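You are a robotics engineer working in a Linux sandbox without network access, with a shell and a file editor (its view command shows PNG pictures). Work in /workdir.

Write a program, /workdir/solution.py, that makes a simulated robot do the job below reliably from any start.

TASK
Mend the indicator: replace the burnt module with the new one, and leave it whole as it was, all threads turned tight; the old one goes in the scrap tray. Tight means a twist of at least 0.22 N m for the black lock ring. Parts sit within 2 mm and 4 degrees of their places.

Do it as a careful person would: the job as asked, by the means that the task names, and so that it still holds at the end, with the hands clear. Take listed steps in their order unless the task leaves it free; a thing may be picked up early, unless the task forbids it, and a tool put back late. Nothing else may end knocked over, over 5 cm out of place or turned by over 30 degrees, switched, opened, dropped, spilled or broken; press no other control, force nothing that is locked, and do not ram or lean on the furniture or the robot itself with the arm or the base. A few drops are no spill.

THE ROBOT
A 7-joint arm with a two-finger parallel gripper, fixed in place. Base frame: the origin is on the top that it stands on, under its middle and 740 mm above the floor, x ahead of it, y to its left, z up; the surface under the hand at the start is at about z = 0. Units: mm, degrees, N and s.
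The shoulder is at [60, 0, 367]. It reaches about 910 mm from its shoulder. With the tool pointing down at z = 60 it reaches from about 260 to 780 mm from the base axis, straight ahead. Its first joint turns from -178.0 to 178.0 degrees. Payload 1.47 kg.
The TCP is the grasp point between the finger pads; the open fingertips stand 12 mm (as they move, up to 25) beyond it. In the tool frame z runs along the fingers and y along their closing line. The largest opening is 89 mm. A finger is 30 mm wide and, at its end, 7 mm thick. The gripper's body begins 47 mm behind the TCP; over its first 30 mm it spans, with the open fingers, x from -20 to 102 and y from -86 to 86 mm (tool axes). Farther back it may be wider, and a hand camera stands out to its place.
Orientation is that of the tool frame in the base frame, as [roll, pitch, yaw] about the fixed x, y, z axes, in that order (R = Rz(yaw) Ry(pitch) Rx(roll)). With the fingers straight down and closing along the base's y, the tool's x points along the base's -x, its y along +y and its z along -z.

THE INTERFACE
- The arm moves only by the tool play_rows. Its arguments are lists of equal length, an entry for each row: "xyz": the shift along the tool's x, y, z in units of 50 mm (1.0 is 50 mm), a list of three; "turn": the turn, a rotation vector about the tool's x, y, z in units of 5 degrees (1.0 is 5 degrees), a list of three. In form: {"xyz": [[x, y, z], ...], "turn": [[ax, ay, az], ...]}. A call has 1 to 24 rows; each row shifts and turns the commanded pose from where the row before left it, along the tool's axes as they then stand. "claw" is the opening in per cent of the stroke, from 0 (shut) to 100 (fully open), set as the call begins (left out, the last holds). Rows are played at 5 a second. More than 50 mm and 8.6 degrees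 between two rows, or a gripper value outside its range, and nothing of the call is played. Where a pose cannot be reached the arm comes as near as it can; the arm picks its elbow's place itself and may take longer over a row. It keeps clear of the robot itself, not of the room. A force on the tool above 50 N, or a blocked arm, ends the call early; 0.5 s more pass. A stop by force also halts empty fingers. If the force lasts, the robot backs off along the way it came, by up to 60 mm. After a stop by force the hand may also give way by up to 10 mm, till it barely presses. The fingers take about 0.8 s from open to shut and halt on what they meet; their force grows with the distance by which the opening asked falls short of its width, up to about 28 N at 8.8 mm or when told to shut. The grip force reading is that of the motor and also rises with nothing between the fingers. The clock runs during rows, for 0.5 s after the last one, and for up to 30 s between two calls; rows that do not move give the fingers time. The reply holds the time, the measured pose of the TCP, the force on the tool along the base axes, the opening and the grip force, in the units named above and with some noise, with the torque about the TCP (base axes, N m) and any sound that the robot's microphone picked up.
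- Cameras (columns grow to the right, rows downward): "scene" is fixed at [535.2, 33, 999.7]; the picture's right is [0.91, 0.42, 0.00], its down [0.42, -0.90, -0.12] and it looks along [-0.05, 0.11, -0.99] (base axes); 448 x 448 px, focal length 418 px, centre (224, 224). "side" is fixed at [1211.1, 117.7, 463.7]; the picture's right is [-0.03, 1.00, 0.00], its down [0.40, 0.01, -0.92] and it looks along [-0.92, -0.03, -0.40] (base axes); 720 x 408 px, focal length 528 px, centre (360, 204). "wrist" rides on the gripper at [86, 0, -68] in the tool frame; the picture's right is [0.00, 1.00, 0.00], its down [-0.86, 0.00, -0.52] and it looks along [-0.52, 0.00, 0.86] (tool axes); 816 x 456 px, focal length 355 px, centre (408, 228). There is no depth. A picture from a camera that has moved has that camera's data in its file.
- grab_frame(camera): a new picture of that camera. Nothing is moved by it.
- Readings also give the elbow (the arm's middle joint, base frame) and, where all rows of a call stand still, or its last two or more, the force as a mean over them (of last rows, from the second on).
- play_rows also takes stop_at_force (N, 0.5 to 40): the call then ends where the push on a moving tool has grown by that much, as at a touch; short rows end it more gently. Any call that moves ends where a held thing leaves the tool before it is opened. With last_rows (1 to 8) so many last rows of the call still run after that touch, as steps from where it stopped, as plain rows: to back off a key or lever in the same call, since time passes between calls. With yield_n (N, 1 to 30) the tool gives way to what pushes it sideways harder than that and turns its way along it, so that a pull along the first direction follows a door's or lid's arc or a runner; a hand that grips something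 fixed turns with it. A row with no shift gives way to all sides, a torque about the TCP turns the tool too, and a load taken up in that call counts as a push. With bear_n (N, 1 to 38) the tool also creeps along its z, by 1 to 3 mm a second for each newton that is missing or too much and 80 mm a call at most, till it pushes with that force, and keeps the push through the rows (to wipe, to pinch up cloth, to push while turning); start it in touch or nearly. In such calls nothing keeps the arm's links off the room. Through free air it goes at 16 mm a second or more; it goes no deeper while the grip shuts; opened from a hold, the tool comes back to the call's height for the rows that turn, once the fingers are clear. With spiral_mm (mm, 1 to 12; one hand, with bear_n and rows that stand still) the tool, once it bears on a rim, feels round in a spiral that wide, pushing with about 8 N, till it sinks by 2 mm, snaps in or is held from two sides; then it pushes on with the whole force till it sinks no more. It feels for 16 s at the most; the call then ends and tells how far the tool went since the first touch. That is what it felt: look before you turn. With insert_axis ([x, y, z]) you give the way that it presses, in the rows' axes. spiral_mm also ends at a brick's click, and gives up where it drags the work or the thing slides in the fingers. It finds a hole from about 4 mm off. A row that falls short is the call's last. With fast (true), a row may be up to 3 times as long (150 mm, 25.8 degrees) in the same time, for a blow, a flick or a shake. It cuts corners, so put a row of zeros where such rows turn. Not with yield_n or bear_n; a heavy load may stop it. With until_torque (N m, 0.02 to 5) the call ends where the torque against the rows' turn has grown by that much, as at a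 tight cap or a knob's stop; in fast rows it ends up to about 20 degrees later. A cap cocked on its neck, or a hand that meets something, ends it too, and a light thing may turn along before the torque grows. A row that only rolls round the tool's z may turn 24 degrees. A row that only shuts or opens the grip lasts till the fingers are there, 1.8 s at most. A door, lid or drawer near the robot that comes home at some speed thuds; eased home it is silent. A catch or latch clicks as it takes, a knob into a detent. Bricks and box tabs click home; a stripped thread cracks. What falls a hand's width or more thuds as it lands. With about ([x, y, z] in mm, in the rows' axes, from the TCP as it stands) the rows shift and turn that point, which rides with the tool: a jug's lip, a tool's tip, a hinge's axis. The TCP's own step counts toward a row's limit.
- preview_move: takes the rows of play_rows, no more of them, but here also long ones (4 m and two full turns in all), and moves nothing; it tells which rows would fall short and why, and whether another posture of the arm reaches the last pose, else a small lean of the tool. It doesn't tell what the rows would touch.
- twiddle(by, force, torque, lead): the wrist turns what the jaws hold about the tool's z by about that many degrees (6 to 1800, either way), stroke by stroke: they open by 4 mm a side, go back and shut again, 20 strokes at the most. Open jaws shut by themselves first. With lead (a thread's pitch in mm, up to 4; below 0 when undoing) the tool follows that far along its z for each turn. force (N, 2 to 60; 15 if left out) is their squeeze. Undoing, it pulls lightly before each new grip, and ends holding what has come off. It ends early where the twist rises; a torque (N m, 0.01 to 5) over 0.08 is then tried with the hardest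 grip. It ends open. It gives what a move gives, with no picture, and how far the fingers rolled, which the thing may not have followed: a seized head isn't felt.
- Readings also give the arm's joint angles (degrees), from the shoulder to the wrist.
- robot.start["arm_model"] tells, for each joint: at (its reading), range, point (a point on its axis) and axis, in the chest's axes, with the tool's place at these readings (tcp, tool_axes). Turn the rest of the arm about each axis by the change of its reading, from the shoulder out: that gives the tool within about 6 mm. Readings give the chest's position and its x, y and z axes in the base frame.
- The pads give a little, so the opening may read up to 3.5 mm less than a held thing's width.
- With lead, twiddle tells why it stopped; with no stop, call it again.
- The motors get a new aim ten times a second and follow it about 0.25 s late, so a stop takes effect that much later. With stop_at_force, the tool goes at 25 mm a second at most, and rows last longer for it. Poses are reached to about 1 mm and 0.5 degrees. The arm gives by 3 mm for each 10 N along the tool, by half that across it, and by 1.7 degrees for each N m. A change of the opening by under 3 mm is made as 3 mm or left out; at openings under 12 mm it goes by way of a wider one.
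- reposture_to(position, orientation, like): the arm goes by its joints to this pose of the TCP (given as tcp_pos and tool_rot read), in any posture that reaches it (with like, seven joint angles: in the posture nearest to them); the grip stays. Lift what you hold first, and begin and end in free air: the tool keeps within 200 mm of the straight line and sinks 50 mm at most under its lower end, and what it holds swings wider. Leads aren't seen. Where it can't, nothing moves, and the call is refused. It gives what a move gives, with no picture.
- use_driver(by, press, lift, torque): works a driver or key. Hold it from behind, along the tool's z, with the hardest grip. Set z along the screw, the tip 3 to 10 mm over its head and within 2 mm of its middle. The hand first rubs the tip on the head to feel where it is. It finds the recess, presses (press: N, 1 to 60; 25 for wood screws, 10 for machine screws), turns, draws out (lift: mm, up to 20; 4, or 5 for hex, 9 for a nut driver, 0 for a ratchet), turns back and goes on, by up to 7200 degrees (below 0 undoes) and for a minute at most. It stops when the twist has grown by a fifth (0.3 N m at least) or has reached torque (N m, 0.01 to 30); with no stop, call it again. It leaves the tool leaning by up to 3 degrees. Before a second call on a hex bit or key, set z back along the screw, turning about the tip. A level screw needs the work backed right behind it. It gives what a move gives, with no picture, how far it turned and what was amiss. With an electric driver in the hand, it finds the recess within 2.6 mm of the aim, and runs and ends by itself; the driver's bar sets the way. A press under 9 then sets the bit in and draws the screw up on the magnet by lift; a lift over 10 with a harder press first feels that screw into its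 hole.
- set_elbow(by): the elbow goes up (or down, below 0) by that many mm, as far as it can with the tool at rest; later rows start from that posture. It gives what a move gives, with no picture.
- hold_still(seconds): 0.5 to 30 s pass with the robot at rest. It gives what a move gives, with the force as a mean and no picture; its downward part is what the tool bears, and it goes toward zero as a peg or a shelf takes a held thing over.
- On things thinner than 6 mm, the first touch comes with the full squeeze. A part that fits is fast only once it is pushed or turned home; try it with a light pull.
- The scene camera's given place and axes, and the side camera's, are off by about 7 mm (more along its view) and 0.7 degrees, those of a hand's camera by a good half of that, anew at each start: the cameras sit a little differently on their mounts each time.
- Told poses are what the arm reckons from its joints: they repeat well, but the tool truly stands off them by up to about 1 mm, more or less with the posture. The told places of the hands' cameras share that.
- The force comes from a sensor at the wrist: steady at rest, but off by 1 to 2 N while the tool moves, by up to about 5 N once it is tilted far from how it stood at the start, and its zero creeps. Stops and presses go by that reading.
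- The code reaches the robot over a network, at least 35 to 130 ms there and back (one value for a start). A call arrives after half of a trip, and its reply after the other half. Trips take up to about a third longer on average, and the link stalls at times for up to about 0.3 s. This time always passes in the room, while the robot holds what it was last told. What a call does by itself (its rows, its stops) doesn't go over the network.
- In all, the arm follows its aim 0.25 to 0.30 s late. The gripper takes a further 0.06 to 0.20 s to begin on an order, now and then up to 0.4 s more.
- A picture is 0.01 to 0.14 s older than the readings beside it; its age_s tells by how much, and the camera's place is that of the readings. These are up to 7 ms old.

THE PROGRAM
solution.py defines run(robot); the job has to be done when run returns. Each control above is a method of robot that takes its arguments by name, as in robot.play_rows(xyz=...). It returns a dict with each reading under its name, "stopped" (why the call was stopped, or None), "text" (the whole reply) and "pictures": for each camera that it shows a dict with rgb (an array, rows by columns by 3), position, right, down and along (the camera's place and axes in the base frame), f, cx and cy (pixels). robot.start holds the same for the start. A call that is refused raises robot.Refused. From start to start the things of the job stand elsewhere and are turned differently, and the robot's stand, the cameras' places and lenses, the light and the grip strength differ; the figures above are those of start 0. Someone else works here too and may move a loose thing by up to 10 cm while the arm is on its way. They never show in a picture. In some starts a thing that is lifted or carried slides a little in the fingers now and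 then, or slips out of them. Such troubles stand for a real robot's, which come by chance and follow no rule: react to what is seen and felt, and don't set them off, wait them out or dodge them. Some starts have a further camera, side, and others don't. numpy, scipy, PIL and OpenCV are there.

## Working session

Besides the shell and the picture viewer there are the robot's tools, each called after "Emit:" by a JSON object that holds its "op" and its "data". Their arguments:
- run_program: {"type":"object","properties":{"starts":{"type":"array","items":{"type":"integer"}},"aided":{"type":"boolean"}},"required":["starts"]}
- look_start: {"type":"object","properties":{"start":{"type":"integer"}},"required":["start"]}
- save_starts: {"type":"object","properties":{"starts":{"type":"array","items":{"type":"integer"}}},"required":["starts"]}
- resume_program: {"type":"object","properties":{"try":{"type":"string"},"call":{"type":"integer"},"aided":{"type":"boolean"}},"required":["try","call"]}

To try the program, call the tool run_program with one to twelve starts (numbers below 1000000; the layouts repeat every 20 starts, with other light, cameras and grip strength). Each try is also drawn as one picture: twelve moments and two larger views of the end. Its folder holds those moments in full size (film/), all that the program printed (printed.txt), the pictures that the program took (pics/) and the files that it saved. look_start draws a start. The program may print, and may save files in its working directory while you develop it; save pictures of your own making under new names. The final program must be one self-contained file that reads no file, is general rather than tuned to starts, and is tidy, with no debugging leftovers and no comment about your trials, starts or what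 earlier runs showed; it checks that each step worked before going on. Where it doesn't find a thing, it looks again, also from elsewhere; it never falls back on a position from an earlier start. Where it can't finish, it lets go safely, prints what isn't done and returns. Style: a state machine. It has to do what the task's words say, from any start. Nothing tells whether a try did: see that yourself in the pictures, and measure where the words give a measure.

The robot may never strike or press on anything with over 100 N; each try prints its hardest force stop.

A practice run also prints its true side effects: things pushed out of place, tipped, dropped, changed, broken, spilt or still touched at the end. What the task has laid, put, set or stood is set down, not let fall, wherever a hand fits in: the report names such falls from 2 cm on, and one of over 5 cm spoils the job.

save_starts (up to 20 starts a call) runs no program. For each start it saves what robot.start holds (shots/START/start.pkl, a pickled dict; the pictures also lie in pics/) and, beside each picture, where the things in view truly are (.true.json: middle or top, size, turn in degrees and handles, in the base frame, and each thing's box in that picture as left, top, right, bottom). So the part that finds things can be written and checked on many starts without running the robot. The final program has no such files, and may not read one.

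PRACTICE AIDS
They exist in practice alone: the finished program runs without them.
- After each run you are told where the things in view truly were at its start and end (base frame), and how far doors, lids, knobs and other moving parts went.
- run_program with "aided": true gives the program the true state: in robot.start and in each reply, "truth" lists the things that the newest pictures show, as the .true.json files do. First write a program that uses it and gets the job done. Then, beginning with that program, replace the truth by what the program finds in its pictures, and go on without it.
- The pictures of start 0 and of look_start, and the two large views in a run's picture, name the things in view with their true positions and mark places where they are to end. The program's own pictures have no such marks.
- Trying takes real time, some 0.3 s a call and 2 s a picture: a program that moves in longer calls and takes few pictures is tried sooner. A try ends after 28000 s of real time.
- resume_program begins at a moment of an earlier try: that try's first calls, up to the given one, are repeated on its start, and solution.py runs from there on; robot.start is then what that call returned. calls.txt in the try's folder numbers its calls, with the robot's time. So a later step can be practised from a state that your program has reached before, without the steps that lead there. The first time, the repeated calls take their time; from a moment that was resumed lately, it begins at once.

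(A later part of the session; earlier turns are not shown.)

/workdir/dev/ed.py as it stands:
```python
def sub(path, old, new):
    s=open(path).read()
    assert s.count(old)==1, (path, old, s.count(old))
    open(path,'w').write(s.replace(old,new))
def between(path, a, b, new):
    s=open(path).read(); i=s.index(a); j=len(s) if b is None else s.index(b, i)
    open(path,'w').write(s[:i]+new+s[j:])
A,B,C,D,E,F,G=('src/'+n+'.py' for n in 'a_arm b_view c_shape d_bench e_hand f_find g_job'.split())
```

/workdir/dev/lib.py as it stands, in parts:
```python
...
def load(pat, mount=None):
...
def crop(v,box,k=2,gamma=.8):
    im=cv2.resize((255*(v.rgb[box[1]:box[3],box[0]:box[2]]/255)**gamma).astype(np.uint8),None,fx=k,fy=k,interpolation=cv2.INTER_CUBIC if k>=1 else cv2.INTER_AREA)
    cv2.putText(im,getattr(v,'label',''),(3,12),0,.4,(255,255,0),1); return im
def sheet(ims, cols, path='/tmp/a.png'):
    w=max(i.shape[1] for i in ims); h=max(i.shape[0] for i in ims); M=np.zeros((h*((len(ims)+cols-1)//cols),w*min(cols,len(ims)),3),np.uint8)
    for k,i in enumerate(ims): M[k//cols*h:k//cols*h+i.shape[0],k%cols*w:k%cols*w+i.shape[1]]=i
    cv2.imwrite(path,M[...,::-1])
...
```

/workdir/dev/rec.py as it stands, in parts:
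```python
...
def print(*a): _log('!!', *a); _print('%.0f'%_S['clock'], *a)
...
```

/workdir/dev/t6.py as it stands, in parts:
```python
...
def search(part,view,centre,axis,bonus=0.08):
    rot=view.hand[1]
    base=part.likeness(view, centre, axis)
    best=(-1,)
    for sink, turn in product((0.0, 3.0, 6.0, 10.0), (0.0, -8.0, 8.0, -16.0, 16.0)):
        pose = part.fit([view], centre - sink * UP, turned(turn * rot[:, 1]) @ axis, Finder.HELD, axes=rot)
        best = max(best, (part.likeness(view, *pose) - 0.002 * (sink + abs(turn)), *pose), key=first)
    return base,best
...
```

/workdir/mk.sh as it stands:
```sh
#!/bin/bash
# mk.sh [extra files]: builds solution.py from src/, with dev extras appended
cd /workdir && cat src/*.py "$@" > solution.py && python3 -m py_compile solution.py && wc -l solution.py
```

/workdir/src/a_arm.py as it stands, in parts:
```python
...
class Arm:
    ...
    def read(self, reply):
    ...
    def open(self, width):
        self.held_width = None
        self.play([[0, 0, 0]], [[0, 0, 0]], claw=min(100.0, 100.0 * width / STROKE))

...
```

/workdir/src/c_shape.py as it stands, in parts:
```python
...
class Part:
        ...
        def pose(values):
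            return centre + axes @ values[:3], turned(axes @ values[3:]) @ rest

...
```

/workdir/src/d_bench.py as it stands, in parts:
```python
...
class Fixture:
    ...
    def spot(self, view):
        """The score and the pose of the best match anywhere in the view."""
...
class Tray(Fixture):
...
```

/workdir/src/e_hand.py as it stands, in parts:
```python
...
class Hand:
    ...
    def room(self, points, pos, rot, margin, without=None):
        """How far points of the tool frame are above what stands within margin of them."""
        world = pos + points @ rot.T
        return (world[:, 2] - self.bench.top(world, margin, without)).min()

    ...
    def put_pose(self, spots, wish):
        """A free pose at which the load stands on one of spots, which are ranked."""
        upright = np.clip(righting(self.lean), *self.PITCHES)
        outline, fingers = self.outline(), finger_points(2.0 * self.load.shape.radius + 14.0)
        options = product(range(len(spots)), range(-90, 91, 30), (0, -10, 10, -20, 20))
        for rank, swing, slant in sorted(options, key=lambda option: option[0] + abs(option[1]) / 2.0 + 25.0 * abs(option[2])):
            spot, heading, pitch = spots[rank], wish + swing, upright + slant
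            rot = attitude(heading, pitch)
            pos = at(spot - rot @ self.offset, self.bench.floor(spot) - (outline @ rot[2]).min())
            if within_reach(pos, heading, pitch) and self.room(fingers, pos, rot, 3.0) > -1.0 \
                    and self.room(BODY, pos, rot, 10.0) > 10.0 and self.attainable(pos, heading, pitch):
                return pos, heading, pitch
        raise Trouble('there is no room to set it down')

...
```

```bash
cd /workdir && cat > dev/t_traylow.py <<'EOF'
exec(open('/workdir/dev/lib.py').read())
for d in sorted(glob.glob('runs/025_*')+glob.glob('runs/03*_*')):
    V=load(d+'/shot_*_scrap_*')
    if len(V)<3: continue
    s=''
    for v in V[-3:-1]:
        t=v.truth.get('scrap tray'); tr=Tray('scrap tray','red'); score,pose=tr.spot(v)
        s+='  z %.0f score %.2f err %s'%(v.hand[0][2],score, pose is not None and np.round([*(pose[:2]-t['centre'][:2]), (pose[2]-t['yaw']+90)%180-90],1))
    print(d[5:],s)
EOF
python3 dev/t_traylow.py
```

```text
025_start100   z 118 score 0.71 err [ 3.1 -0.5 -0.4]  z 88 score 0.36 err [-2.1  4.6 -0. ]
025_start102   z 119 score 0.68 err [ 3.5 -0.3  0.3]  z 87 score 0.50 err [13.2 -0.1  0.2]
025_start103   z 120 score 0.87 err [ 0.4 -0.2  0.7]  z 87 score 0.55 err [-2.4 -2.3  0.6]
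025_start106   z 119 score 0.88 err [-0.2 -0.4 -0.3]  z 87 score 0.55 err [-2.2  1.9 -0.5]
025_start107   z 119 score 0.78 err [ 4.  -0.1 -0.8]  z 86 score 0.62 err [ 3.3 -7.6 89.1]
025_start108   z 118 score 0.68 err [ 3.3 -0.4  0.2]  z 88 score 0.58 err [-1.2  2.   0.1]
025_start109   z 120 score 0.87 err [ 0.1 -0.3  0.1]  z 86 score 0.60 err [-0.3  5.4 -0.2]
025_start110   z 120 score 0.86 err [-1.1 -0.2  0.4]  z 86 score 0.18 err [ -2.5   9.8 -86.2]
025_start117   z 113 score 0.51 err [ 9.5 -0.1  0.9]  z 89 score 0.44 err [ 17.8   7.6 -89. ]
025_start41   z 119 score 0.88 err [ 0.7 -0.2 -0.2]  z 86 score 0.34 err [-3.3  9.9 89.9]
025_start59   z 118 score 0.69 err [ 3.2 -0.2  0.4]  z 88 score 0.50 err [24.5  0.1  0.5]
030_start106   z 120 score 0.88 err [-0.3  0.  -0.4]  z 87 score 0.54 err [-3.   2.  -0.5]
030_start20   z 119 score 0.71 err [ 4.9 -0.5  0.1]  z 88 score 0.41 err [-1.   4.3  0.2]
030_start27   z 118 score 0.75 err [3.9 0.2 0.1]  z 87 score 0.61 err [  6.   -7.5 -89.6]
030_start32   z 119 score 0.90 err [ 0.3 -0.2 -0.5]  z 87 score 0.53 err [ 15.1 -15.7  -0.5]
030_start33   z 120 score 0.88 err [0.1 0.4 0. ]  z 87 score 0.04 err [ -0.5  10.6 -89.8]
030_start45   z 125 score 0.90 err [ 0.4 -0.7  0. ]  z 87 score 0.30 err [  3.3 -10.7 -89.9]
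030_start61   z 121 score 0.88 err [-1.1  0.6 -0.3]  z 87 score 0.56 err [ 2.7  9.5 89.8]
030_start62   z 118 score 0.71 err [ 1.9 -0.2  0.5]  z 89 score 0.59 err [19.6  0.5  0.5]
030_start64   z 120 score 0.73 err [ 0.1 -2.9 -0.5]  z 89 score 0.54 err [ 0.2  7.5 -0.5]
030_start68   z 118 score 0.66 err [ 3.5 -0.2 -0.1]  z 88 score 0.32 err [-1.6  6.1 -0.1]
030_start75   z 118 score 0.86 err [ 0.1  0.2 -0.3]  z 86 score 0.53 err [ 6.8 -1.1 -0.4]
030_start78   z 118 score 0.66 err [ 3.6 -0.3 -0.5]  z 88 score 0.30 err [ 3.3 10.9 89.6]
```

```bash
cd /workdir && for s in 32 75; do grep -A8 "SCRAP" runs/030_start$s/log.txt | cut -c1-220; done; grep -h "  tray " runs/0{25,30}*/log.txt | python3 -c "
import sys,re,numpy as np
for l in sys.stdin:
    m=re.search(r'tray (\w+) tray \[(.*)\] T \[(.*)\]',l); a=np.array(m.group(2).split(),float); t=np.array(eval(m.group(3)))
    e=np.hypot(*(a[:2]-t[:2]))
    if e>2.5: print(l.strip(), round(e,1))
"
cat > /tmp/v.py <<'EOF'
exec(open('/workdir/dev/lib.py').read())
ims=[]
for s in (32,75):
    for v in load(f'runs/030_start{s}/shot_*_scrap_*'):
        print(v.label, v.truth['scrap tray']['centre'], v.hand[0]); ims.append(crop(v,(0,0,816,456),0.55))
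sheet(ims,3)
EOF
python3 /tmp/v.py
```

```text
 274.8 SCRAP burntmodule q [-31.  28.  15. 128. -16.  26.  11.]
 284.6   tray scrap tray [ 732.14 -212.74  134.47] T [735.0, -212.0, 10.0]
 295.7   load [ 703.05 -209.6    62.4 ] moved [0. 0. 0.] lean 0.1>0.1 w 21.6 #24 T ([703.0, -210.0, 63.0], 'tilt', 0, 'yaw', -78.0)
 299.1   feel -44.7 False [ 702.8 -209.    42.1] p 0.2 [-0.3, 0.3, -0.3] foot 11.0
 302.1   feel -14.0 True [ 703.3 -209.2   34.9] p 0.2 [0.1, -0.3, 0.1] foot 3.8
 305.9   shows burnt module False 0.08 [ 0.17 -0.38 -0.  ] #25 T ([699.0, -213.0, 11.0], 'tilt', 0, 'yaw', -77.0)
 305.9 LOCATE burntmodule q [-22.  60.   6.  68.  -6.  53.  32.]
 329.2   study burnt module like 0.79/0.79 n2 raw [ 699.05 -213.73   11.57] tilt 3.0 -> [ 699.05 -213.73   11.57] #27 T ([699.0, -213.0, 11.0], 'tilt', 0, 'yaw', -77.0)
 329.2 LOCATE newmodule q [-21.  59.   4.  68.  -5.  53.  32.]
 259.0 SCRAP burntmodule q [ 25.  28.  10. 126. -10.  27.   7.]
 263.5   tray scrap tray [674.45 368.9   -0.32] T [670.0, 370.0, 10.0]
 267.8   load [652.49 351.24  61.5 ] moved [0. 0. 0.] lean 0.0>0.0 w 21.4 #24 T ([652.0, 351.0, 62.0], 'tilt', 0, 'yaw', -34.0)
 270.8   feel -43.8 False [652.5 351.1  42.8] p 0.1 [0.0, -0.1, 0.0] foot 11.3
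 273.4   feel -14.0 True [652.8 351.2  35.5] p 0.1 [0.1, -0.2, 0.3] foot 4.0
 276.9   shows burnt module False 0.84 [-0.53 -3.88 -0.  ] #25 T ([652.0, 348.0, 11.0], 'tilt', 0, 'yaw', -33.0)
 276.9 LOCATE burntmodule q [30. 63.  2. 61. -2. 56. 30.]
 286.4   study burnt module like 0.82/0.82 n2 raw [653.12 347.46  11.4 ] tilt 2.2 -> [653.12 347.46  11.4 ] #27 T ([652.0, 348.0, 11.0], 'tilt', 0, 'yaw', -33.0)
 286.4 LOCATE newmodule q [30. 63.  2. 61. -2. 56. 30.]
271.5   tray scrap tray [331.92 -23.1    0.46] T [330.0, -20.0, 10.0] 3.6
266.7   tray scrap tray [232.6  -21.1    0.22] T [230.0, -20.0, 10.0] 2.8
284.6   tray scrap tray [ 732.14 -212.74  134.47] T [735.0, -212.0, 10.0] 3.0
343.4   tray spares tray [473.33 155.87 118.35] T [471.0, 158.0, 10.0] 3.2
269.8   tray scrap tray [ 622.98 -279.62   -0.14] T [620.0, -280.0, 10.0] 3.0
282.7   tray scrap tray [ 227.61 -122.24    0.31] T [230.0, -120.0, 10.0] 3.3
273.5   tray scrap tray [282.27 -68.14  -0.41] T [280.0, -70.0, 10.0] 2.9
263.1   tray scrap tray [232.82 -21.46   0.11] T [230.0, -20.0, 10.0] 3.2
263.5   tray scrap tray [674.45 368.9   -0.32] T [670.0, 370.0, 10.0] 4.6
023_scrap_burntmodule [735.0, -212.0, 10.0] [ 720.8 -230.7  119.3]
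024_scrap_burntmodule [735.0, -212.0, 10.0] [ 702.7 -209.3   86.8]
025_scrap_burntmodule [730.0, -215.0, 10.0] [ 702.8 -208.9   80.3]
023_scrap_burntmodule [670.0, 370.0, 10.0] [656.1 357.8 118.1]
024_scrap_burntmodule [670.0, 370.0, 10.0] [652.5 351.2  86.3]
025_scrap_burntmodule [669.0, 366.0, 10.0] [652.6 351.2  80.1]
```

View /tmp/a.png

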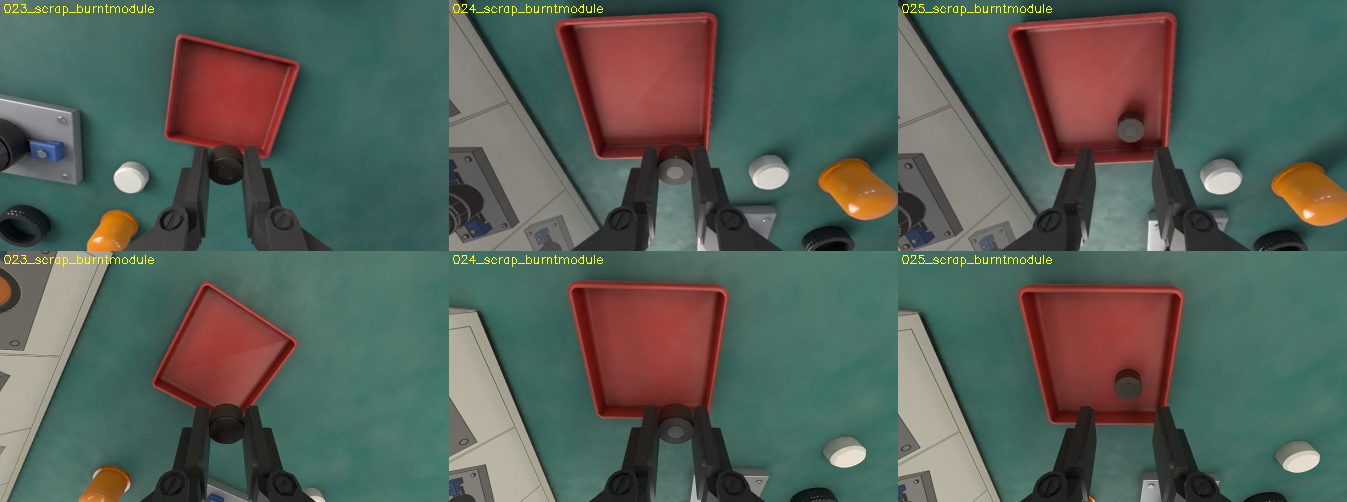

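```bash
cd /workdir && cat > /tmp/w.py <<'EOF'
import pickle,glob,collections,numpy as np,re
W=collections.defaultdict(list)
for d in glob.glob('runs/030_*'):
    for l in open(d+'/log.txt'):
        m=re.search(r'shows (.*) (True|False).*#(\d+)',l)
        if m:
            f=glob.glob(f'{d}/shot_{int(m.group(3)):03d}_*')[0]; W[m.group(1)].append(pickle.load(open(f,'rb'))['width'])
for k,v in W.items(): print(k,np.round(sorted(v),1))
EOF
python3 /tmp/w.py
```

```text
lock ring [70.8 70.8 70.9 71.  71.2 71.2 71.4 71.5 71.6 71.6 71.7]
dome [62.3 62.4 62.4 62.4 62.7 62.7 62.8 62.8 62.9 63.3 63.3 63.6]
reflector [49.1 49.2 49.2 49.2 49.2 49.2 49.3 49.3 49.3 49.6 49.7 49.7]
burnt module [35.5 35.5 35.5 35.6 35.6 35.6 35.6 35.6 35.6 35.6 35.6 35.7]
diffuser [49.1 49.1 49.1 49.1 49.1 49.1 49.1 49.1 49.1 49.2 49.3 49.3 49.5 49.6
 49.6 49.6 49.6 49.7 49.7 49.7]
```

```bash
cd /workdir && python3 - <<'EOF'
exec(open('dev/ed.py').read())
sub(E, '''        options = product(range(len(spots)), range(-90, 91, 30), (0, -10, 10, -20, 20))
        for rank, swing, slant in sorted(options, key=lambda option: option[0] + abs(option[1]) / 2.0 + 25.0 * abs(option[2])):
''', '''        options = product(range(len(spots)), range(-90, 91, 30), (0, -10, 10, -20, 20), (10.0, 3.0))
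        for rank, swing, slant, margin in sorted(options, key=lambda option: np.abs(option) @ (1.0, 0.5, 25.0, -50.0)):
''')
sub(E, "self.room(fingers, pos, rot, 3.0) > -1.0", "self.room(fingers, pos, rot, margin) > -1.0")
EOF
./mk.sh dev/rec.py
```

```text
1572 solution.py
```

Emit:
{"op": "run_program", "data": {"starts": [232,235,252,255,230,221,222,224,226,228,238,239], "aided": true}}

```text
start 232: the program ran to its end; ended at 660 s after 409 calls; force stops 0; side effects: none; picture: runs/032_start232/film.png
truly, at the start (base frame, mm): new module middle [471.0, 158.0, 11.0], turned -61.0 degrees; amber dome middle [516.0, -120.0, 65.0], turned -45.0 degrees; black lock ring middle [516.0, -120.0, 43.0], turned -45.0 degrees; scrap top [735.0, -212.0, 4.0], turned -45.0 degrees; spares tray middle [471.0, 158.0, 10.0], turned -61.0 degrees
truly, at the end (base frame, mm): new module middle [516.0, -120.0, 51.0], turned -112.0 degrees; amber dome middle [516.0, -120.0, 65.0], turned -46.0 degrees; black lock ring middle [516.0, -120.0, 43.0], turned -72.0 degrees; burnt module middle [750.0, -227.0, 11.0], turned -79.0 degrees; scrap top [735.0, -212.0, 4.0], turned -45.0 degrees; leaflet middle [789.0, 1.0, 133.0], turned -37.0 degrees; scrap tray middle [735.0, -212.0, 10.0], turned -45.0 degrees; spares tray middle [471.0, 158.0, 10.0], turned -61.0 degrees
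660 the indicator is mended

start 235: the program ran to its end; ended at 667 s after 425 calls; force stops 0; side effects: none; picture: runs/032_start235/film.png
truly, at the start (base frame, mm): new module middle [232.0, 411.0, 11.0], turned -2.0 degrees; amber dome middle [450.0, 280.0, 65.0], turned 0.0 degrees; black lock ring middle [450.0, 280.0, 43.0], turned 0.0 degrees; scrap top [670.0, 370.0, 4.0], turned 0.0 degrees
truly, at the end (base frame, mm): new module middle [449.0, 280.0, 51.0], turned -34.0 degrees; amber dome middle [451.0, 280.0, 65.0], turned 0.0 degrees; black lock ring middle [450.0, 280.0, 43.0], turned -24.0 degrees; burnt module middle [649.0, 371.0, 11.0], turned -34.0 degrees; scrap top [670.0, 370.0, 4.0], turned 0.0 degrees; scrap tray middle [670.0, 370.0, 10.0], turned 0.0 degrees; spares tray middle [232.0, 411.0, 10.0], turned -2.0 degrees; leaflet middle [499.0, 606.0, 133.0], turned -4.0 degrees
667 the indicator is mended

start 252: the program ran to its end; ended at 700 s after 441 calls; force stops 0; side effects: none; picture: runs/032_start252/film.png
truly, at the start (base frame, mm): new module middle [471.0, 158.0, 11.0], turned -61.0 degrees; amber dome middle [516.0, -120.0, 65.0], turned -45.0 degrees; black lock ring middle [516.0, -120.0, 43.0], turned -45.0 degrees; scrap top [735.0, -212.0, 4.0], turned -45.0 degrees; spares tray middle [471.0, 158.0, 10.0], turned -61.0 degrees; leaflet middle [789.0, 1.0, 133.0], turned -37.0 degrees; scrap tray middle [735.0, -212.0, 10.0], turned -45.0 degrees
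truly, at the end (base frame, mm): new module middle [516.0, -119.0, 51.0], turned -112.0 degrees; amber dome middle [517.0, -120.0, 65.0], turned -46.0 degrees; black lock ring middle [516.0, -120.0, 43.0], turned -107.0 degrees; burnt module middle [739.0, -212.0, 11.0], turned -79.0 degrees; scrap top [735.0, -212.0, 4.0], turned -45.0 degrees; leaflet middle [789.0, 1.0, 133.0], turned -37.0 degrees; scrap tray middle [735.0, -212.0, 10.0], turned -45.0 degrees; spares tray middle [471.0, 158.0, 10.0], turned -61.0 degrees
700 the indicator is mended

start 255: the program ran to its end; ended at 667 s after 426 calls; force stops 0; side effects: none; picture: runs/032_start255/film.png
truly, at the start (base frame, mm): new module middle [232.0, 411.0, 11.0], turned -2.0 degrees; amber dome middle [450.0, 280.0, 65.0], turned 0.0 degrees; black lock ring middle [450.0, 280.0, 43.0], turned 0.0 degrees; scrap top [670.0, 370.0, 4.0], turned 0.0 degrees; spares tray middle [232.0, 411.0, 10.0], turned -2.0 degrees; leaflet middle [499.0, 606.0, 133.0], turned -4.0 degrees
truly, at the end (base frame, mm): new module middle [451.0, 280.0, 51.0], turned -34.0 degrees; amber dome middle [451.0, 280.0, 65.0], turned 1.0 degrees; black lock ring middle [450.0, 280.0, 43.0], turned -24.0 degrees; burnt module middle [671.0, 372.0, 11.0], turned -3.0 degrees; scrap top [670.0, 370.0, 4.0], turned 0.0 degrees; scrap tray middle [670.0, 370.0, 10.0], turned 0.0 degrees; spares tray middle [232.0, 411.0, 10.0], turned -2.0 degrees; leaflet middle [499.0, 606.0, 133.0], turned -4.0 degrees
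667 the indicator is mended

start 230: the program ran to its end; ended at 680 s after 419 calls; force stops 0; side effects: none; picture: runs/032_start230/film.png
truly, at the start (base frame, mm): new module middle [652.0, -40.0, 11.0], turned 169.0 degrees; amber dome middle [500.0, 20.0, 65.0], turned 180.0 degrees; black lock ring middle [500.0, 20.0, 43.0], turned 180.0 degrees; scrap top [280.0, -70.0, 4.0], turned 180.0 degrees; scrap tray middle [280.0, -70.0, 10.0], turned 180.0 degrees; spares tray middle [652.0, -40.0, 10.0], turned 169.0 degrees; leaflet middle [579.0, -278.0, 133.0], turned 178.0 degrees
truly, at the end (base frame, mm): new module middle [500.0, 20.0, 51.0], turned 176.0 degrees; amber dome middle [500.0, 20.0, 65.0], turned 179.0 degrees; black lock ring middle [500.0, 20.0, 43.0], turned 156.0 degrees; burnt module middle [280.0, -71.0, 11.0], turned 129.0 degrees; scrap top [280.0, -70.0, 4.0], turned 180.0 degrees; spares tray middle [652.0, -40.0, 10.0], turned 169.0 degrees; scrap tray middle [280.0, -70.0, 10.0], turned 180.0 degrees; leaflet middle [579.0, -278.0, 133.0], turned 178.0 degrees
680 the indicator is mended

start 221: the program ran to its end; ended at 649 s after 413 calls; force stops 0; side effects: none; picture: runs/032_start221/film.png
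truly, at the start (base frame, mm): new module middle [191.0, -401.0, 11.0], turned 5.0 degrees; amber dome middle [400.0, -370.0, 65.0], turned 0.0 degrees; black lock ring middle [400.0, -370.0, 43.0], turned 0.0 degrees; scrap top [620.0, -280.0, 4.0], turned 0.0 degrees; spares tray middle [191.0, -401.0, 10.0], turned 5.0 degrees
truly, at the end (base frame, mm): new module middle [400.0, -370.0, 51.0], turned 30.0 degrees; amber dome middle [401.0, -370.0, 65.0], turned 1.0 degrees; black lock ring middle [400.0, -370.0, 43.0], turned -24.0 degrees; burnt module middle [622.0, -281.0, 11.0], turned 21.0 degrees; scrap top [620.0, -280.0, 4.0], turned 0.0 degrees; leaflet middle [402.0, -104.0, 133.0], turned 1.0 degrees; spares tray middle [191.0, -401.0, 10.0], turned 5.0 degrees; scrap tray middle [620.0, -280.0, 10.0], turned 0.0 degrees
649 the indicator is mended

start 222: the program ran to its end; ended at 638 s after 410 calls; force stops 0; side effects: none; picture: runs/032_start222/film.png
truly, at the start (base frame, mm): new module middle [678.0, -21.0, 11.0], turned -158.0 degrees; amber dome middle [450.0, -30.0, 65.0], turned 180.0 degrees; black lock ring middle [450.0, -30.0, 43.0], turned 180.0 degrees; scrap top [230.0, -120.0, 4.0], turned 180.0 degrees; scrap tray middle [230.0, -120.0, 10.0], turned 180.0 degrees
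truly, at the end (base frame, mm): new module middle [450.0, -30.0, 51.0], turned -160.0 degrees; amber dome middle [450.0, -30.0, 65.0], turned 180.0 degrees; black lock ring middle [450.0, -30.0, 43.0], turned 158.0 degrees; burnt module middle [231.0, -120.0, 11.0], turned -180.0 degrees; scrap top [230.0, -120.0, 4.0], turned 180.0 degrees; spares tray middle [678.0, -21.0, 10.0], turned -158.0 degrees; scrap tray middle [230.0, -120.0, 10.0], turned 180.0 degrees; leaflet middle [327.0, -358.0, 133.0], turned -175.0 degrees
638 the indicator is mended

start 224: the program ran to its end; ended at 769 s after 479 calls; force stops 0; side effects: none; picture: runs/032_start224/film.png
truly, at the start (base frame, mm): new module middle [657.0, -25.0, 11.0], turned -156.0 degrees; amber dome middle [500.0, 20.0, 65.0], turned 180.0 degrees; black lock ring middle [500.0, 20.0, 43.0], turned 180.0 degrees; scrap top [280.0, -70.0, 4.0], turned 180.0 degrees
truly, at the end (base frame, mm): new module middle [501.0, 20.0, 51.0], turned -151.0 degrees; amber dome middle [500.0, 20.0, 65.0], turned 175.0 degrees; black lock ring middle [500.0, 20.0, 43.0], turned 156.0 degrees; burnt module middle [282.0, -69.0, 11.0], turned -141.0 degrees; scrap top [280.0, -70.0, 4.0], turned 180.0 degrees; spares tray middle [657.0, -25.0, 10.0], turned -156.0 degrees; leaflet middle [405.0, -247.0, 133.0], turned 179.0 degrees; scrap tray middle [280.0, -70.0, 10.0], turned 180.0 degrees
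384 seat: it slipped out of the fingers
473 seat: it slipped out of the fingers
769 the indicator is mended

start 226: the program ran to its end; ended at 855 s after 539 calls; force stops 0; side effects: none; picture: runs/032_start226/film.png
truly, at the start (base frame, mm): new module middle [732.0, 0.0, 11.0], turned 162.0 degrees; amber dome middle [550.0, 120.0, 65.0], turned 180.0 degrees; black lock ring middle [550.0, 120.0, 43.0], turned 180.0 degrees; scrap top [330.0, 30.0, 4.0], turned 180.0 degrees; leaflet middle [483.0, -216.0, 133.0], turned 175.0 degrees; scrap tray middle [330.0, 30.0, 10.0], turned 180.0 degrees; spares tray middle [732.0, 0.0, 10.0], turned 162.0 degrees
truly, at the end (base frame, mm): new module middle [549.0, 120.0, 51.0], turned 176.0 degrees; amber dome middle [549.0, 120.0, 65.0], turned -18.0 degrees; black lock ring middle [550.0, 120.0, 43.0], turned 156.0 degrees; burnt module middle [330.0, 28.0, 11.0], turned 172.0 degrees; scrap top [330.0, 30.0, 4.0], turned 180.0 degrees; spares tray middle [732.0, 0.0, 10.0], turned 162.0 degrees; scrap tray middle [330.0, 30.0, 10.0], turned 180.0 degrees; leaflet middle [483.0, -216.0, 133.0], turned 175.0 degrees
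460 seat: it slipped out of the fingers
580 the dome has to be taken again
637 the dome has to be taken again
855 the indicator is mended

start 228: the program ran to its end; ended at 968 s after 632 calls; force stops 0; side effects: none; picture: runs/032_start228/film.png
truly, at the start (base frame, mm): new module middle [594.0, 9.0, 11.0], turned 150.0 degrees; amber dome middle [450.0, 70.0, 65.0], turned 180.0 degrees; black lock ring middle [450.0, 70.0, 43.0], turned 180.0 degrees; scrap top [230.0, -20.0, 4.0], turned 180.0 degrees; leaflet middle [475.0, -248.0, 133.0], turned -172.0 degrees
truly, at the end (base frame, mm): new module middle [450.0, 69.0, 51.0], turned 159.0 degrees; amber dome middle [450.0, 70.0, 65.0], turned -166.0 degrees; black lock ring middle [450.0, 70.0, 43.0], turned 115.0 degrees; burnt module middle [255.0, -22.0, 11.0], turned 162.0 degrees; scrap top [230.0, -20.0, 4.0], turned 180.0 degrees; spares tray middle [594.0, 9.0, 10.0], turned 150.0 degrees; scrap tray middle [230.0, -20.0, 10.0], turned 180.0 degrees; leaflet middle [475.0, -248.0, 133.0], turned -172.0 degrees
537 the lock ring does not go into its seat
629 the lock ring does not go into its seat
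637 the lock ring does not land where it should
644 the lock ring does not land where it should
677 the lock ring does not land where it should
968 the indicator is mended

start 238: the program ran to its end; ended at 678 s after 406 calls; force stops 0; side effects: none; picture: runs/032_start238/film.png
truly, at the start (base frame, mm): new module middle [712.0, -27.0, 11.0], turned -152.0 degrees; amber dome middle [500.0, 70.0, 65.0], turned 180.0 degrees; black lock ring middle [500.0, 70.0, 43.0], turned 180.0 degrees; scrap top [280.0, -20.0, 4.0], turned 180.0 degrees; spares tray middle [712.0, -27.0, 10.0], turned -152.0 degrees; leaflet middle [511.0, -275.0, 133.0], turned -178.0 degrees; scrap tray middle [280.0, -20.0, 10.0], turned 180.0 degrees
truly, at the end (base frame, mm): new module middle [500.0, 70.0, 51.0], turned -172.0 degrees; amber dome middle [500.0, 69.0, 65.0], turned -180.0 degrees; black lock ring middle [500.0, 70.0, 43.0], turned 155.0 degrees; burnt module middle [302.0, -22.0, 11.0], turned 165.0 degrees; scrap top [280.0, -20.0, 4.0], turned 180.0 degrees; spares tray middle [712.0, -27.0, 10.0], turned -152.0 degrees; scrap tray middle [280.0, -20.0, 10.0], turned 180.0 degrees; leaflet middle [511.0, -275.0, 133.0], turned -178.0 degrees
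678 the indicator is mended

start 239: the program ran to its end; ended at 788 s after 503 calls; force stops 0; side effects: none; picture: runs/032_start239/film.png
truly, at the start (base frame, mm): new module middle [503.0, -206.0, 11.0], turned -172.0 degrees; amber dome middle [350.0, -80.0, 65.0], turned 180.0 degrees; black lock ring middle [350.0, -80.0, 43.0], turned 180.0 degrees; scrap top [130.0, -170.0, 4.0], turned 180.0 degrees
truly, at the end (base frame, mm): new module middle [350.0, -81.0, 51.0], turned -163.0 degrees; amber dome middle [350.0, -80.0, 65.0], turned 176.0 degrees; black lock ring middle [350.0, -80.0, 43.0], turned 153.0 degrees; burnt module middle [150.0, -172.0, 11.0], turned -176.0 degrees; scrap top [130.0, -170.0, 4.0], turned 180.0 degrees; spares tray middle [503.0, -206.0, 10.0], turned -172.0 degrees; scrap tray middle [130.0, -170.0, 10.0], turned 180.0 degrees; leaflet middle [238.0, -423.0, 133.0], turned -177.0 degrees
788 the indicator is mended
```

```bash
cd /workdir; awk '$1>440 && $1<720' runs/032_start226/log.txt | cut -c1-215; echo; grep -A6 SCRAP runs/032_start232/log.txt | cut -c1-200
```

```text
 446.9   study dome like 0.96/0.96 n4 raw [550.05  -9.48  21.65] tilt 0.0 -> [550.05  -9.48  21.65] #46 T ([551.0, -10.0, 21.0], 'tilt', 0, 'yaw', 166.0)
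 446.9 PICK dome q [ -1.  28.  -0. 124.   0.  28.  -0.]
 452.4   feel -36.3 False [550.3  -9.4  39.7] p -0.0 [0.0, -0.1, 0.0] 
 456.3   hold dome [550.05  -9.23  21.5 ] d [0. 0. 0.] tcp [549.8  -9.2  38.4] h -1.2 p -0.0 w 41.3 #47 T ([551.0, -9.0, 21.0], 'tilt', 0, 'yaw', 166.0)
 456.3 SEAT dome q [ -1.  36.  -0. 122.   0.  22.  -0.]
 460.2    STOP play_rows stopped in row 6: the held thing left the tool; the commanded pose is now the measured one [550.8, 120.7, 129.3] [0.6, 0.0, -0.1]
 460.2 !! seat: it slipped out of the fingers
 460.2 LOCATE dome q [  9.  24.   5. 121.  -4.  35.   3.]
 469.6   study dome like 0.00/0.00 n42 raw [550.4  118.91  65.9 ] tilt 1.1 -> [541.39  90.4   23.93] #49 T ([537.0, -11.0, 21.0], 'tilt', 180, 'yaw', -140.0)
 501.0   study dome like 0.89/0.89 n30 raw [536.67 -10.96  21.79] tilt 180.0 -> [536.67 -10.96  21.79] #51 T ([537.0, -11.0, 21.0], 'tilt', 180, 'yaw', -140.0)
 501.0 LOCATE diffuser q [ -3.  26.   2. 127.  -1.  27.   1.]
 514.5   study diffuser like 0.89/0.89 n4 raw [549.79 120.59  70.08] tilt 0.0 -> [549.79 120.59  70.08] #53 T ([550.0, 121.0, 70.0], 'tilt', 0, 'yaw', -178.0)
 514.5 LOCATE dome q [  6.  24.   8. 120.  -6.  37.   4.]
 534.1   study dome like 0.90/0.90 n30 raw [536.69 -10.99  22.24] tilt 180.0 -> [536.69 -10.99  22.24] #55 T ([537.0, -11.0, 21.0], 'tilt', 180, 'yaw', -140.0)
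 534.1 PICK dome q [ -8.  26.   6. 127.  -6.  27.   4.]
 543.1   feel -41.3 False [546.8 -10.4  39.8] p -30.2 [0.0, -0.3, 0.0] 
 547.0   hold dome [536.69 -10.62  22.24] d [0. 0. 0.] tcp [545.4 -10.8  38.8] h -1.2 p -29.7 w 48.0 #56 T ([537.0, -11.0, 21.0], 'tilt', 180, 'yaw', -140.0)
 547.0 SEAT dome q [-6. 52.  5. 88. -5. 70.  3.]
 547.0 PARK dome q [-6. 52.  5. 88. -5. 70.  3.]
 554.5   load [549.8  -10.05  77.43] moved [0. 0. 0.] lean 150.3>150.3 w 48.0 #57 T ([551.0, -10.0, 77.0], 'tilt', 95, 'yaw', -98.0)
 557.9   feel -47.8 False [534.7 -10.   39.3] p 55.1 [0.1, -0.2, 0.0] foot 7.6
 560.2   feel -14.0 True [534.5  -9.6  33.1] p 55.1 [0.0, -0.3, 0.7] foot 1.4
 563.1 LOCATE dome q [  6.  50.  -7. 148.  -1. -73.   6.]
 579.6   study dome like 0.25/0.88 n30 raw [550.81 -14.7   23.45] tilt 95.0 -> [550.81 -14.7   23.45] #59 T ([551.0, -15.0, 22.0], 'tilt', 96, 'yaw', -101.0)
 579.6 !! the dome has to be taken again
 579.6 PICK dome q [ -3.  28.   2. 124.  -1.  29.   1.]
 589.7   feel -45.8 False [560.3 -14.6  41. ] p -29.8 [0.0, -0.1, -0.1] 
 597.2   hold dome [550.81 -14.6   23.45] d [0. 0. 0.] tcp [559.6 -14.6  39.2] h 0.0 p -29.8 w 41.5 #60 T ([551.0, -15.0, 22.0], 'tilt', 96, 'yaw', -100.0)
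 597.2 SEAT dome q [-2. 55.  1. 83. -2. 72. -0.]
 597.2 PARK dome q [-2. 55.  1. 83. -2. 72. -0.]
 604.6   load [559.54 -10.46  80.9 ] moved [0. 0. 0.] lean 65.2>65.2 w 41.5 #61 T ([561.0, -10.0, 81.0], 'tilt', 11, 'yaw', -32.0)
 608.2   feel -48.3 False [544.7 -10.   42.2] p 55.3 [0.0, -0.4, 0.0] foot 10.6
 610.5   feel -14.0 True [544.7 -10.   36. ] p 55.3 [0.0, -0.2, 0.4] foot 4.4
 613.4 LOCATE dome q [  1.  50.  -2. 146.  -0. -71.   2.]
 633.1   unfold [ -11.   66.   47.   80.  128.  -58. -146.] -> [ 15. -14.  -1. 129.  -0.  64.   0.]
 637.2   study dome like 0.97/0.97 n4 raw [556.62  -9.46  22.03] tilt 0.0 -> [556.62  -9.46  22.03] #63 T ([557.0, -10.0, 21.0], 'tilt', 0, 'yaw', -31.0)
 637.2 !! the dome has to be taken again
 637.2 PICK dome q [  5.  29.  -6. 122.   6.  30.  -4.]
 642.7   feel -36.2 False [556.1  -9.2  40. ] p -0.0 [0.1, -0.2, 0.2] 
 650.8   hold dome [556.61 -10.1   21.5 ] d [0. 0. 0.] tcp [556.6 -10.1  38.1] h -1.2 p -0.0 w 41.5 #64 T ([557.0, -10.0, 21.0], 'tilt', 0, 'yaw', -31.0)
 650.8 SEAT dome q [  4.  37.  -4. 120.   7.  23.  -5.]
 655.9   load [549.58 120.19 110.7 ] moved [0. 0. 0.] lean -0.0>-0.0 w 41.5 #65 T ([550.0, 120.0, 111.0], 'tilt', 0, 'yaw', -16.0)
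 666.5   feel -44.0 True [550.3 121.3  82.3] p -0.0 [0.0, 0.1, 0.5] foot 44.2 off [0.57 1.3 ]
 672.5 LOCATE dome q [ 13.  26.   0. 121.  -0.  34.   0.]
 681.8   study dome like 0.94/0.94 n4 raw [549.31 120.34  65.56] tilt 0.5 -> [549.31 120.34  65.56] #67 T ([549.0, 120.0, 65.0], 'tilt', 0, 'yaw', -18.0)
 681.8 LOCATE lockring q [ 14.  24.   0. 121.  -0.  36.   0.]
 692.3   study lock ring like 0.70/0.70 n4 raw [550.39 250.07   8.44] tilt 0.0 -> [550.39 250.07   8.44] #69 T ([551.0, 250.0, 8.0], 'tilt', 0, 'yaw', -5.0)
 692.3 PICK lockring q [ 20.  38.   7. 109.  -8.  33.   5.]
 698.0   feel -47.9 False [550.7 249.8  25.5] p -0.0 [-0.1, 0.1, 0.0] 
 706.2   hold lock ring [550.58 249.69   8.  ] d [0. 0. 0.] tcp [551.  249.9  24.3] h 26.7 p -0.0 w 57.1 #70 T ([551.0, 250.0, 8.0], 'tilt', 0, 'yaw', -5.0)
 706.2 SEAT lockring q [ 21.  45.   6. 107.  -8.  28.   6.]
 711.6   load [550.28 120.54 107.1 ] moved [0. 0. 0.] lean 0.0>0.0 w 57.1 #71 T ([551.0, 121.0, 107.0], 'tilt', 0, 'yaw', -18.0)
 718.7   feel -57.5 True [550.4 120.9  92.5] p -0.0 [0.0, -0.1, 0.3] foot 68.2 off [0.35 0.69]

 259.1 SCRAP burntmodule q [-31.  28.  15. 128. -15.  26.  11.]
 268.1   tray scrap tray [ 734.57 -209.99  134.72] T [735.0, -212.0, 10.0]
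 278.0   load [ 748.92 -225.63   63.46] moved [0. 0. 0.] lean -0.0>-0.0 w 21.6 #24 T ([749.0, -227.0, 64.0], 'tilt', 10, 'yaw', -78.0)
 281.0   feel -43.9 False [ 746.5 -222.6   42.5] p 10.1 [-0.5, -0.2, 0.3] foot 12.3
 283.8   feel -14.0 True [ 746.7 -222.7   35.6] p 10.1 [-0.2, -0.6, 0.8] foot 5.4
 287.4   shows burnt module True 0.92 [ 0.03 -0.18 -0.  ] #25 T ([750.0, -227.0, 11.0], 'tilt', 0, 'yaw', -79.0)
 287.4 LOCATE newmodule q [-17.  64.   1.  62.  -8.  46.  35.]
```

```bash
cd /workdir && awk '$1>470 && $1<880' runs/032_start228/log.txt | cut -c1-215
```

```text
 471.8   study lock ring like 0.71/0.71 n4 raw [449.72 200.21   7.73] tilt 0.0 -> [449.72 200.21   7.73] #52 T ([450.0, 201.0, 8.0], 'tilt', 0, 'yaw', -3.0)
 471.8 PICK lockring q [ 32.  24.  -5. 135.   6.  21.  -4.]
 477.3   feel -47.6 False [449.6 199.8  25. ] p 0.2 [-0.6, -0.5, 0.7] 
 482.2   hold lock ring [449.8  200.07   8.  ] d [0. 0. 0.] tcp [449.4 199.8  24.1] h 27.2 p 0.2 w 57.7 #53 T ([449.0, 200.0, 8.0], 'tilt', 0, 'yaw', -3.0)
 482.2 SEAT lockring q [ 31.  33.  -3. 133.   7.  14.  -5.]
 487.4   load [448.9   69.36 106.9 ] moved [0. 0. 0.] lean 0.2>0.2 w 57.7 #54 T ([448.0, 69.0, 107.0], 'tilt', 0, 'yaw', -20.0)
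 500.6   feel -56.0 True [449.1  69.3  71.9] p -0.3 [-0.3, -0.9, 0.9] foot 47.8 off [-0.66  0.1 ]
 505.4   feel -17.4 True [449.6  69.4  71.8] p 0.2 [-0.3, -0.7, 0.4] foot 47.7 off [-0.01  0.  ]
 508.1   feel -17.9 True [449.2  68.9  71.8] p 0.2 [-0.6, -0.9, 1.0] foot 47.7 off [-0.49 -0.31]
 510.9   feel -17.6 True [450.4  69.3  71.8] p 0.3 [-0.3, -1.0, 0.8] foot 47.7 off [ 0.78 -0.26]
 514.6   feel -18.4 True [449.8  69.9  72. ] p 0.2 [-0.5, -0.7, 0.9] foot 47.9 off [0.27 0.57]
 518.3   feel -17.6 True [450.2  68.1  71.8] p 0.3 [0.0, -0.7, 0.7] foot 47.7 off [ 0.38 -1.41]
 523.7   feel -17.4 True [448.6  69.   71.6] p 0.3 [-0.1, -0.4, 1.0] foot 47.5 off [-1.04 -0.24]
 527.3   feel -17.9 True [451.1  69.   71.8] p 0.3 [-0.2, -0.8, 0.8] foot 47.7 off [ 1.42 -0.68]
 536.9   feel 42.0 False [450.4  69.5 113.4] p 0.2 [-0.3, -0.9, 0.6] foot 89.3 off [ 0.79 -0.07]
 536.9 !! the lock ring does not go into its seat
 536.9 PARK lockring q [ 26.  12. -14. 144.   7.  24.  -5.]
 542.3   load [450.   199.69  63.5 ] moved [0. 0. 0.] lean 0.2>0.2 w 57.1 #55 T ([450.0, 200.0, 64.0], 'tilt', 8, 'yaw', -4.0)
 545.7   feel -48.4 False [449.8 200.3  31.9] p 0.4 [-0.4, -0.7, 0.3] foot 7.8
 547.4   feel -14.0 True [449.7 199.9  27.8] p 0.4 [-0.3, -1.0, 0.6] foot 3.7
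 551.2   shows lock ring True 0.70 [ 0.15 -0.13 -0.  ] #56 T ([451.0, 200.0, 8.0], 'tilt', 0, 'yaw', -4.0)
 551.2 LOCATE dome q [ 32.  24.  -4. 135.   6.  21.  -5.]
 562.6   study dome like 0.96/0.96 n4 raw [449.95  68.72  65.5 ] tilt 0.4 -> [449.95  68.72  65.5 ] #58 T ([450.0, 69.0, 65.0], 'tilt', 0, 'yaw', -179.0)
 562.6 LOCATE lockring q [ 26.   8. -16. 144.   4.  28.  -2.]
 572.8   study lock ring like 0.73/0.73 n4 raw [450.11 200.3    7.74] tilt 0.0 -> [450.11 200.3    7.74] #60 T ([451.0, 200.0, 8.0], 'tilt', 0, 'yaw', -4.0)
 572.8 PICK lockring q [ 29.  24.  -1. 135.   1.  21.  -0.]
 578.6   feel -48.5 False [449.8 200.1  25.9] p 0.1 [0.0, -0.9, 0.6] 
 582.3   hold lock ring [449.98 200.56   8.  ] d [ 0.  0. -0.] tcp [450.3 200.6  23.7] h 27.4 p -0.3 w 57.1 #61 T ([450.0, 201.0, 8.0], 'tilt', 0, 'yaw', -5.0)
 582.3 SEAT lockring q [ 27.  33.   0. 132.   1.  15.  -1.]
 587.5   load [449.45  69.28 106.4 ] moved [0. 0. 0.] lean -0.3>-0.3 w 57.1 #62 T ([450.0, 69.0, 107.0], 'tilt', 0, 'yaw', -22.0)
 597.9   feel -57.3 True [451.3  68.7  82.3] p -0.6 [-0.1, -0.9, 0.8] foot 58.6 off [ 0.68 -0.95]
 604.4   feel -27.9 True [450.6  68.6  82.5] p -0.1 [0.0, -0.8, 0.8] foot 58.8 off [ 0.11 -0.9 ]
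 607.0   feel -28.5 True [449.3  69.3  82.2] p -0.2 [0.0, -0.9, 0.8] foot 58.5 off [-1.08  0.01]
 609.7   feel -29.0 True [451.4  69.5  82.2] p -0.6 [0.1, -0.7, 0.5] foot 58.5 off [ 0.91 -0.16]
 613.5   feel -28.4 True [450.3  69.9  82.4] p -0.1 [0.0, -0.7, 0.7] foot 58.7 off [0.04 0.43]
 616.3   feel -28.5 True [450.3  68.3  82.3] p -0.5 [-0.2, -0.9, 1.0] foot 58.6 off [-0.35 -1.28]
 619.0   feel -28.9 True [449.1  68.9  82.1] p -0.6 [0.0, -0.7, 0.7] foot 58.4 off [-1.46 -0.34]
 621.8   feel -28.6 True [451.8  69.4  82.2] p -0.1 [-0.1, -1.1, 0.9] foot 58.5 off [ 1.43 -0.3 ]
 629.3   feel 31.6 False [451.8  69.1 114.6] p -0.1 [0.1, -1.3, -0.1] foot 90.9 off [ 1.37 -0.6 ]
 629.3 !! the lock ring does not go into its seat
 629.3 PARK lockring q [ 20.  12.  -9. 144.   5.  24.  -4.]
 634.6   load [449.98 199.09  63.1 ] moved [0. 0. 0.] lean -0.3>-0.3 w 57.1 #63 T ([451.0, 199.0, 63.0], 'tilt', 0, 'yaw', -5.0)
 637.3   feel -47.9 True [449.6 199.8  50.2] p -0.1 [-0.1, -0.8, 0.8] foot 26.5
 637.3 !! the lock ring does not land where it should
 637.3 PARK lockring q [ 28.  28.  -1. 134.   2.  18.  -1.]
 641.2   load [550.53 190.12  63.2 ] moved [0. 0. 0.] lean -0.3>-0.3 w 57.1 #64 T ([551.0, 191.0, 63.0], 'tilt', 0, 'yaw', -10.0)
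 644.0   feel -48.0 True [551.1 190.4  50.4] p -0.2 [-0.2, -1.0, 0.7] foot 26.7
 644.0 !! the lock ring does not land where it should
 649.2   feel -26.5 True [549.9 189.7  34.6] p -0.5 [0.0, -0.7, 0.1] foot 10.9
 651.7 PICK lockring q [ 24.  35.  -2. 115.   2.  30.  -2.]
 656.1   feel -37.3 False [549.6 190.2  37. ] p -0.1 [0.0, -1.1, 0.5] 
 660.8   hold lock ring [549.43 189.84  18.9 ] d [ 0.  0. -0.] tcp [549.7 190.1  34.5] h 27.0 p 0.3 w 56.8 #65 T ([551.0, 191.0, 8.0], 'tilt', 0, 'yaw', -7.0)
 669.3   feel 35.1 False [549.2 189.4  70.6] p 0.3 [0.1, -0.9, 0.2] foot 47.0
 669.3 PARK lockring q [ 23.  35.  -1. 116.   1.  29.  -6.]
 673.3   load [640.44 130.71  63.2 ] moved [0. 0. 0.] lean 0.5>0.5 w 56.8 #66 T ([643.0, 131.0, 52.0], 'tilt', 0, 'yaw', -41.0)
 677.0   feel -48.1 True [641.  130.1  34.8] p 0.3 [-0.5, -1.3, 1.2] foot 11.2
 677.0 !! the lock ring does not land where it should
 679.4   feel -11.1 True [641.8 130.7  34.5] p 0.4 [0.0, -1.1, 0.4] foot 10.9
 681.8 PICK lockring q [20. 45. -8. 97.  9. 39. 15.]
 687.0   feel -37.4 False [642.  130.8  37.1] p -0.0 [-0.1, -1.1, 0.4] 
 691.7   hold lock ring [641.37 130.9   18.9 ] d [ 0.  0. -0.] tcp [641.8 131.1  34.3] h 27.6 p -0.0 w 58.0 #67 T ([643.0, 132.0, 8.0], 'tilt', 0, 'yaw', -42.0)
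 700.2   feel 35.1 False [641.3 130.3  70.8] p -0.0 [0.1, -1.0, 0.2] foot 47.4
 700.2 PARK lockring q [ 13.  45.  -0.  96.   1.  39. -15.]
 709.0   load [500.22 288.97  50.95] moved [ 0.   -0.   11.95] lean 0.0>0.0 w 58.0 #68 T ([502.0, 289.0, 52.0], 'tilt', 0, 'yaw', -77.0)
 714.5   feel -47.2 False [500.7 290.   42.8] p 0.2 [0.2, -1.4, 0.6] foot 7.4
 717.2   feel -14.0 True [500.4 289.8  34.5] p 0.2 [-0.2, -1.3, 1.0] foot -0.9
 720.8   shows lock ring True 0.69 [ 1.02  0.35 -0.  ] #69 T ([502.0, 290.0, 8.0], 'tilt', 0, 'yaw', -76.0)
 720.8 LOCATE dome q [ 36.  35.  -3. 115.   3.  30.  38.]
 730.4   study dome like 0.00/0.09 n30 raw [578.8  166.54  27.65] tilt 79.6 -> [578.8  166.54  27.65] #71 T ([551.0, 191.0, 21.0], 'tilt', 0, 'yaw', -168.0)
 743.7   study dome like 0.95/0.96 n4 raw [551.18 190.21  21.74] tilt 0.0 -> [551.18 190.21  21.74] #73 T ([551.0, 191.0, 21.0], 'tilt', 0, 'yaw', -168.0)
 743.7 PICK dome q [ 20.  32.   1. 115.  -1.  32.  11.]
 748.7   feel -36.0 False [551.6 190.7  39.6] p -0.0 [0.1, -1.5, 0.5] 
 753.4   hold dome [551.19 190.37  21.5 ] d [0. 0. 0.] tcp [551.3 190.3  38.4] h 9.7 p -0.1 w 42.0 #74 T ([551.0, 190.0, 21.0], 'tilt', 0, 'yaw', -168.0)
 753.4 SEAT dome q [ 20.  40.   1. 113.  -1.  26.  12.]
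 758.6   load [450.81  68.67 110.3 ] moved [0. 0. 0.] lean -0.1>-0.1 w 42.0 #75 T ([451.0, 69.0, 110.0], 'tilt', 0, 'yaw', -167.0)
 770.8   feel -43.3 True [451.   68.6  82.5] p -0.3 [0.0, -1.2, 1.0] foot 44.1 off [ 0.77 -0.72]
 775.5 LOCATE dome q [ 10.  11.   0. 144.  -0.  25.  -0.]
 785.0   study dome like 0.96/0.96 n4 raw [450.26  68.6   65.46] tilt 0.4 -> [450.26  68.6   65.46] #77 T ([450.0, 69.0, 65.0], 'tilt', 0, 'yaw', -167.0)
 785.0 LOCATE lockring q [ 11.   8.  -1. 144.   1.  28.  -1.]
 795.5   study lock ring like 0.68/0.68 n4 raw [501.43 289.55   7.74] tilt 0.0 -> [501.43 289.55   7.74] #79 T ([502.0, 290.0, 8.0], 'tilt', 0, 'yaw', -76.0)
 795.5 PICK lockring q [ 36.  34.  -3. 115.   3.  31.  38.]
 801.3   feel -48.3 False [500.9 289.5  25.7] p -0.0 [-0.1, -1.2, 0.1] 
 806.0   hold lock ring [501.43 289.51   8.  ] d [ 0.  0. -0.] tcp [501.3 289.5  24.1] h -6.9 p -0.0 w 58.0 #80 T ([502.0, 290.0, 8.0], 'tilt', 0, 'yaw', -76.0)
 806.0 SEAT lockring q [ 36.  42.  -2. 113.   4.  25.  38.]
 812.1   load [449.37  69.29 105.7 ] moved [0. 0. 0.] lean 0.0>0.0 w 58.0 #81 T ([450.0, 69.0, 106.0], 'tilt', 0, 'yaw', -59.0)
 822.9   feel -57.2 True [450.4  69.5  91.7] p -0.5 [-0.2, -1.5, 0.1] foot 67.6 off [0.3  0.02]
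 828.6   feel -37.5 True [451.   69.   91.9] p 0.1 [-0.3, -1.6, 0.6] foot 67.8 off [ 0.98 -0.69]
 835.3   feel -38.0 True [449.3  68.5  91.6] p 0.1 [-0.2, -1.3, 0.2] foot 67.5 off [-0.79 -0.89]
 845.7   feel -37.5 True [450.4  69.3  66.1] p -0.4 [-0.4, -0.7, 0.7] foot 42.0 off [ 0.3  -0.29]
 848.9 LOCATE lockring q [ 15.  16.  -4. 144.   3.  19.  -2.]
 858.1   study lock ring like 0.76/0.76 n4 raw [449.91  69.71  47.84] tilt 1.9 -> [449.91  69.71  47.84] #83 T ([450.0, 70.0, 48.0], 'tilt', 0, 'yaw', -57.0)
 858.1 TIGHTEN  q [ 17.  11.  -6. 144.   2.  25.  -1.]
 866.3   feel -52.6 False [450.5  70.2  64.6] p -0.1 [-0.3, -1.5, 0.2] 
 875.6   turn (160.0, 10.0) {'until_torque': 0.15} False by 160.3 [450.   69.8  62.9] [-0.8, -0.7, 3.2] Tz 0.03 w 56.8
```

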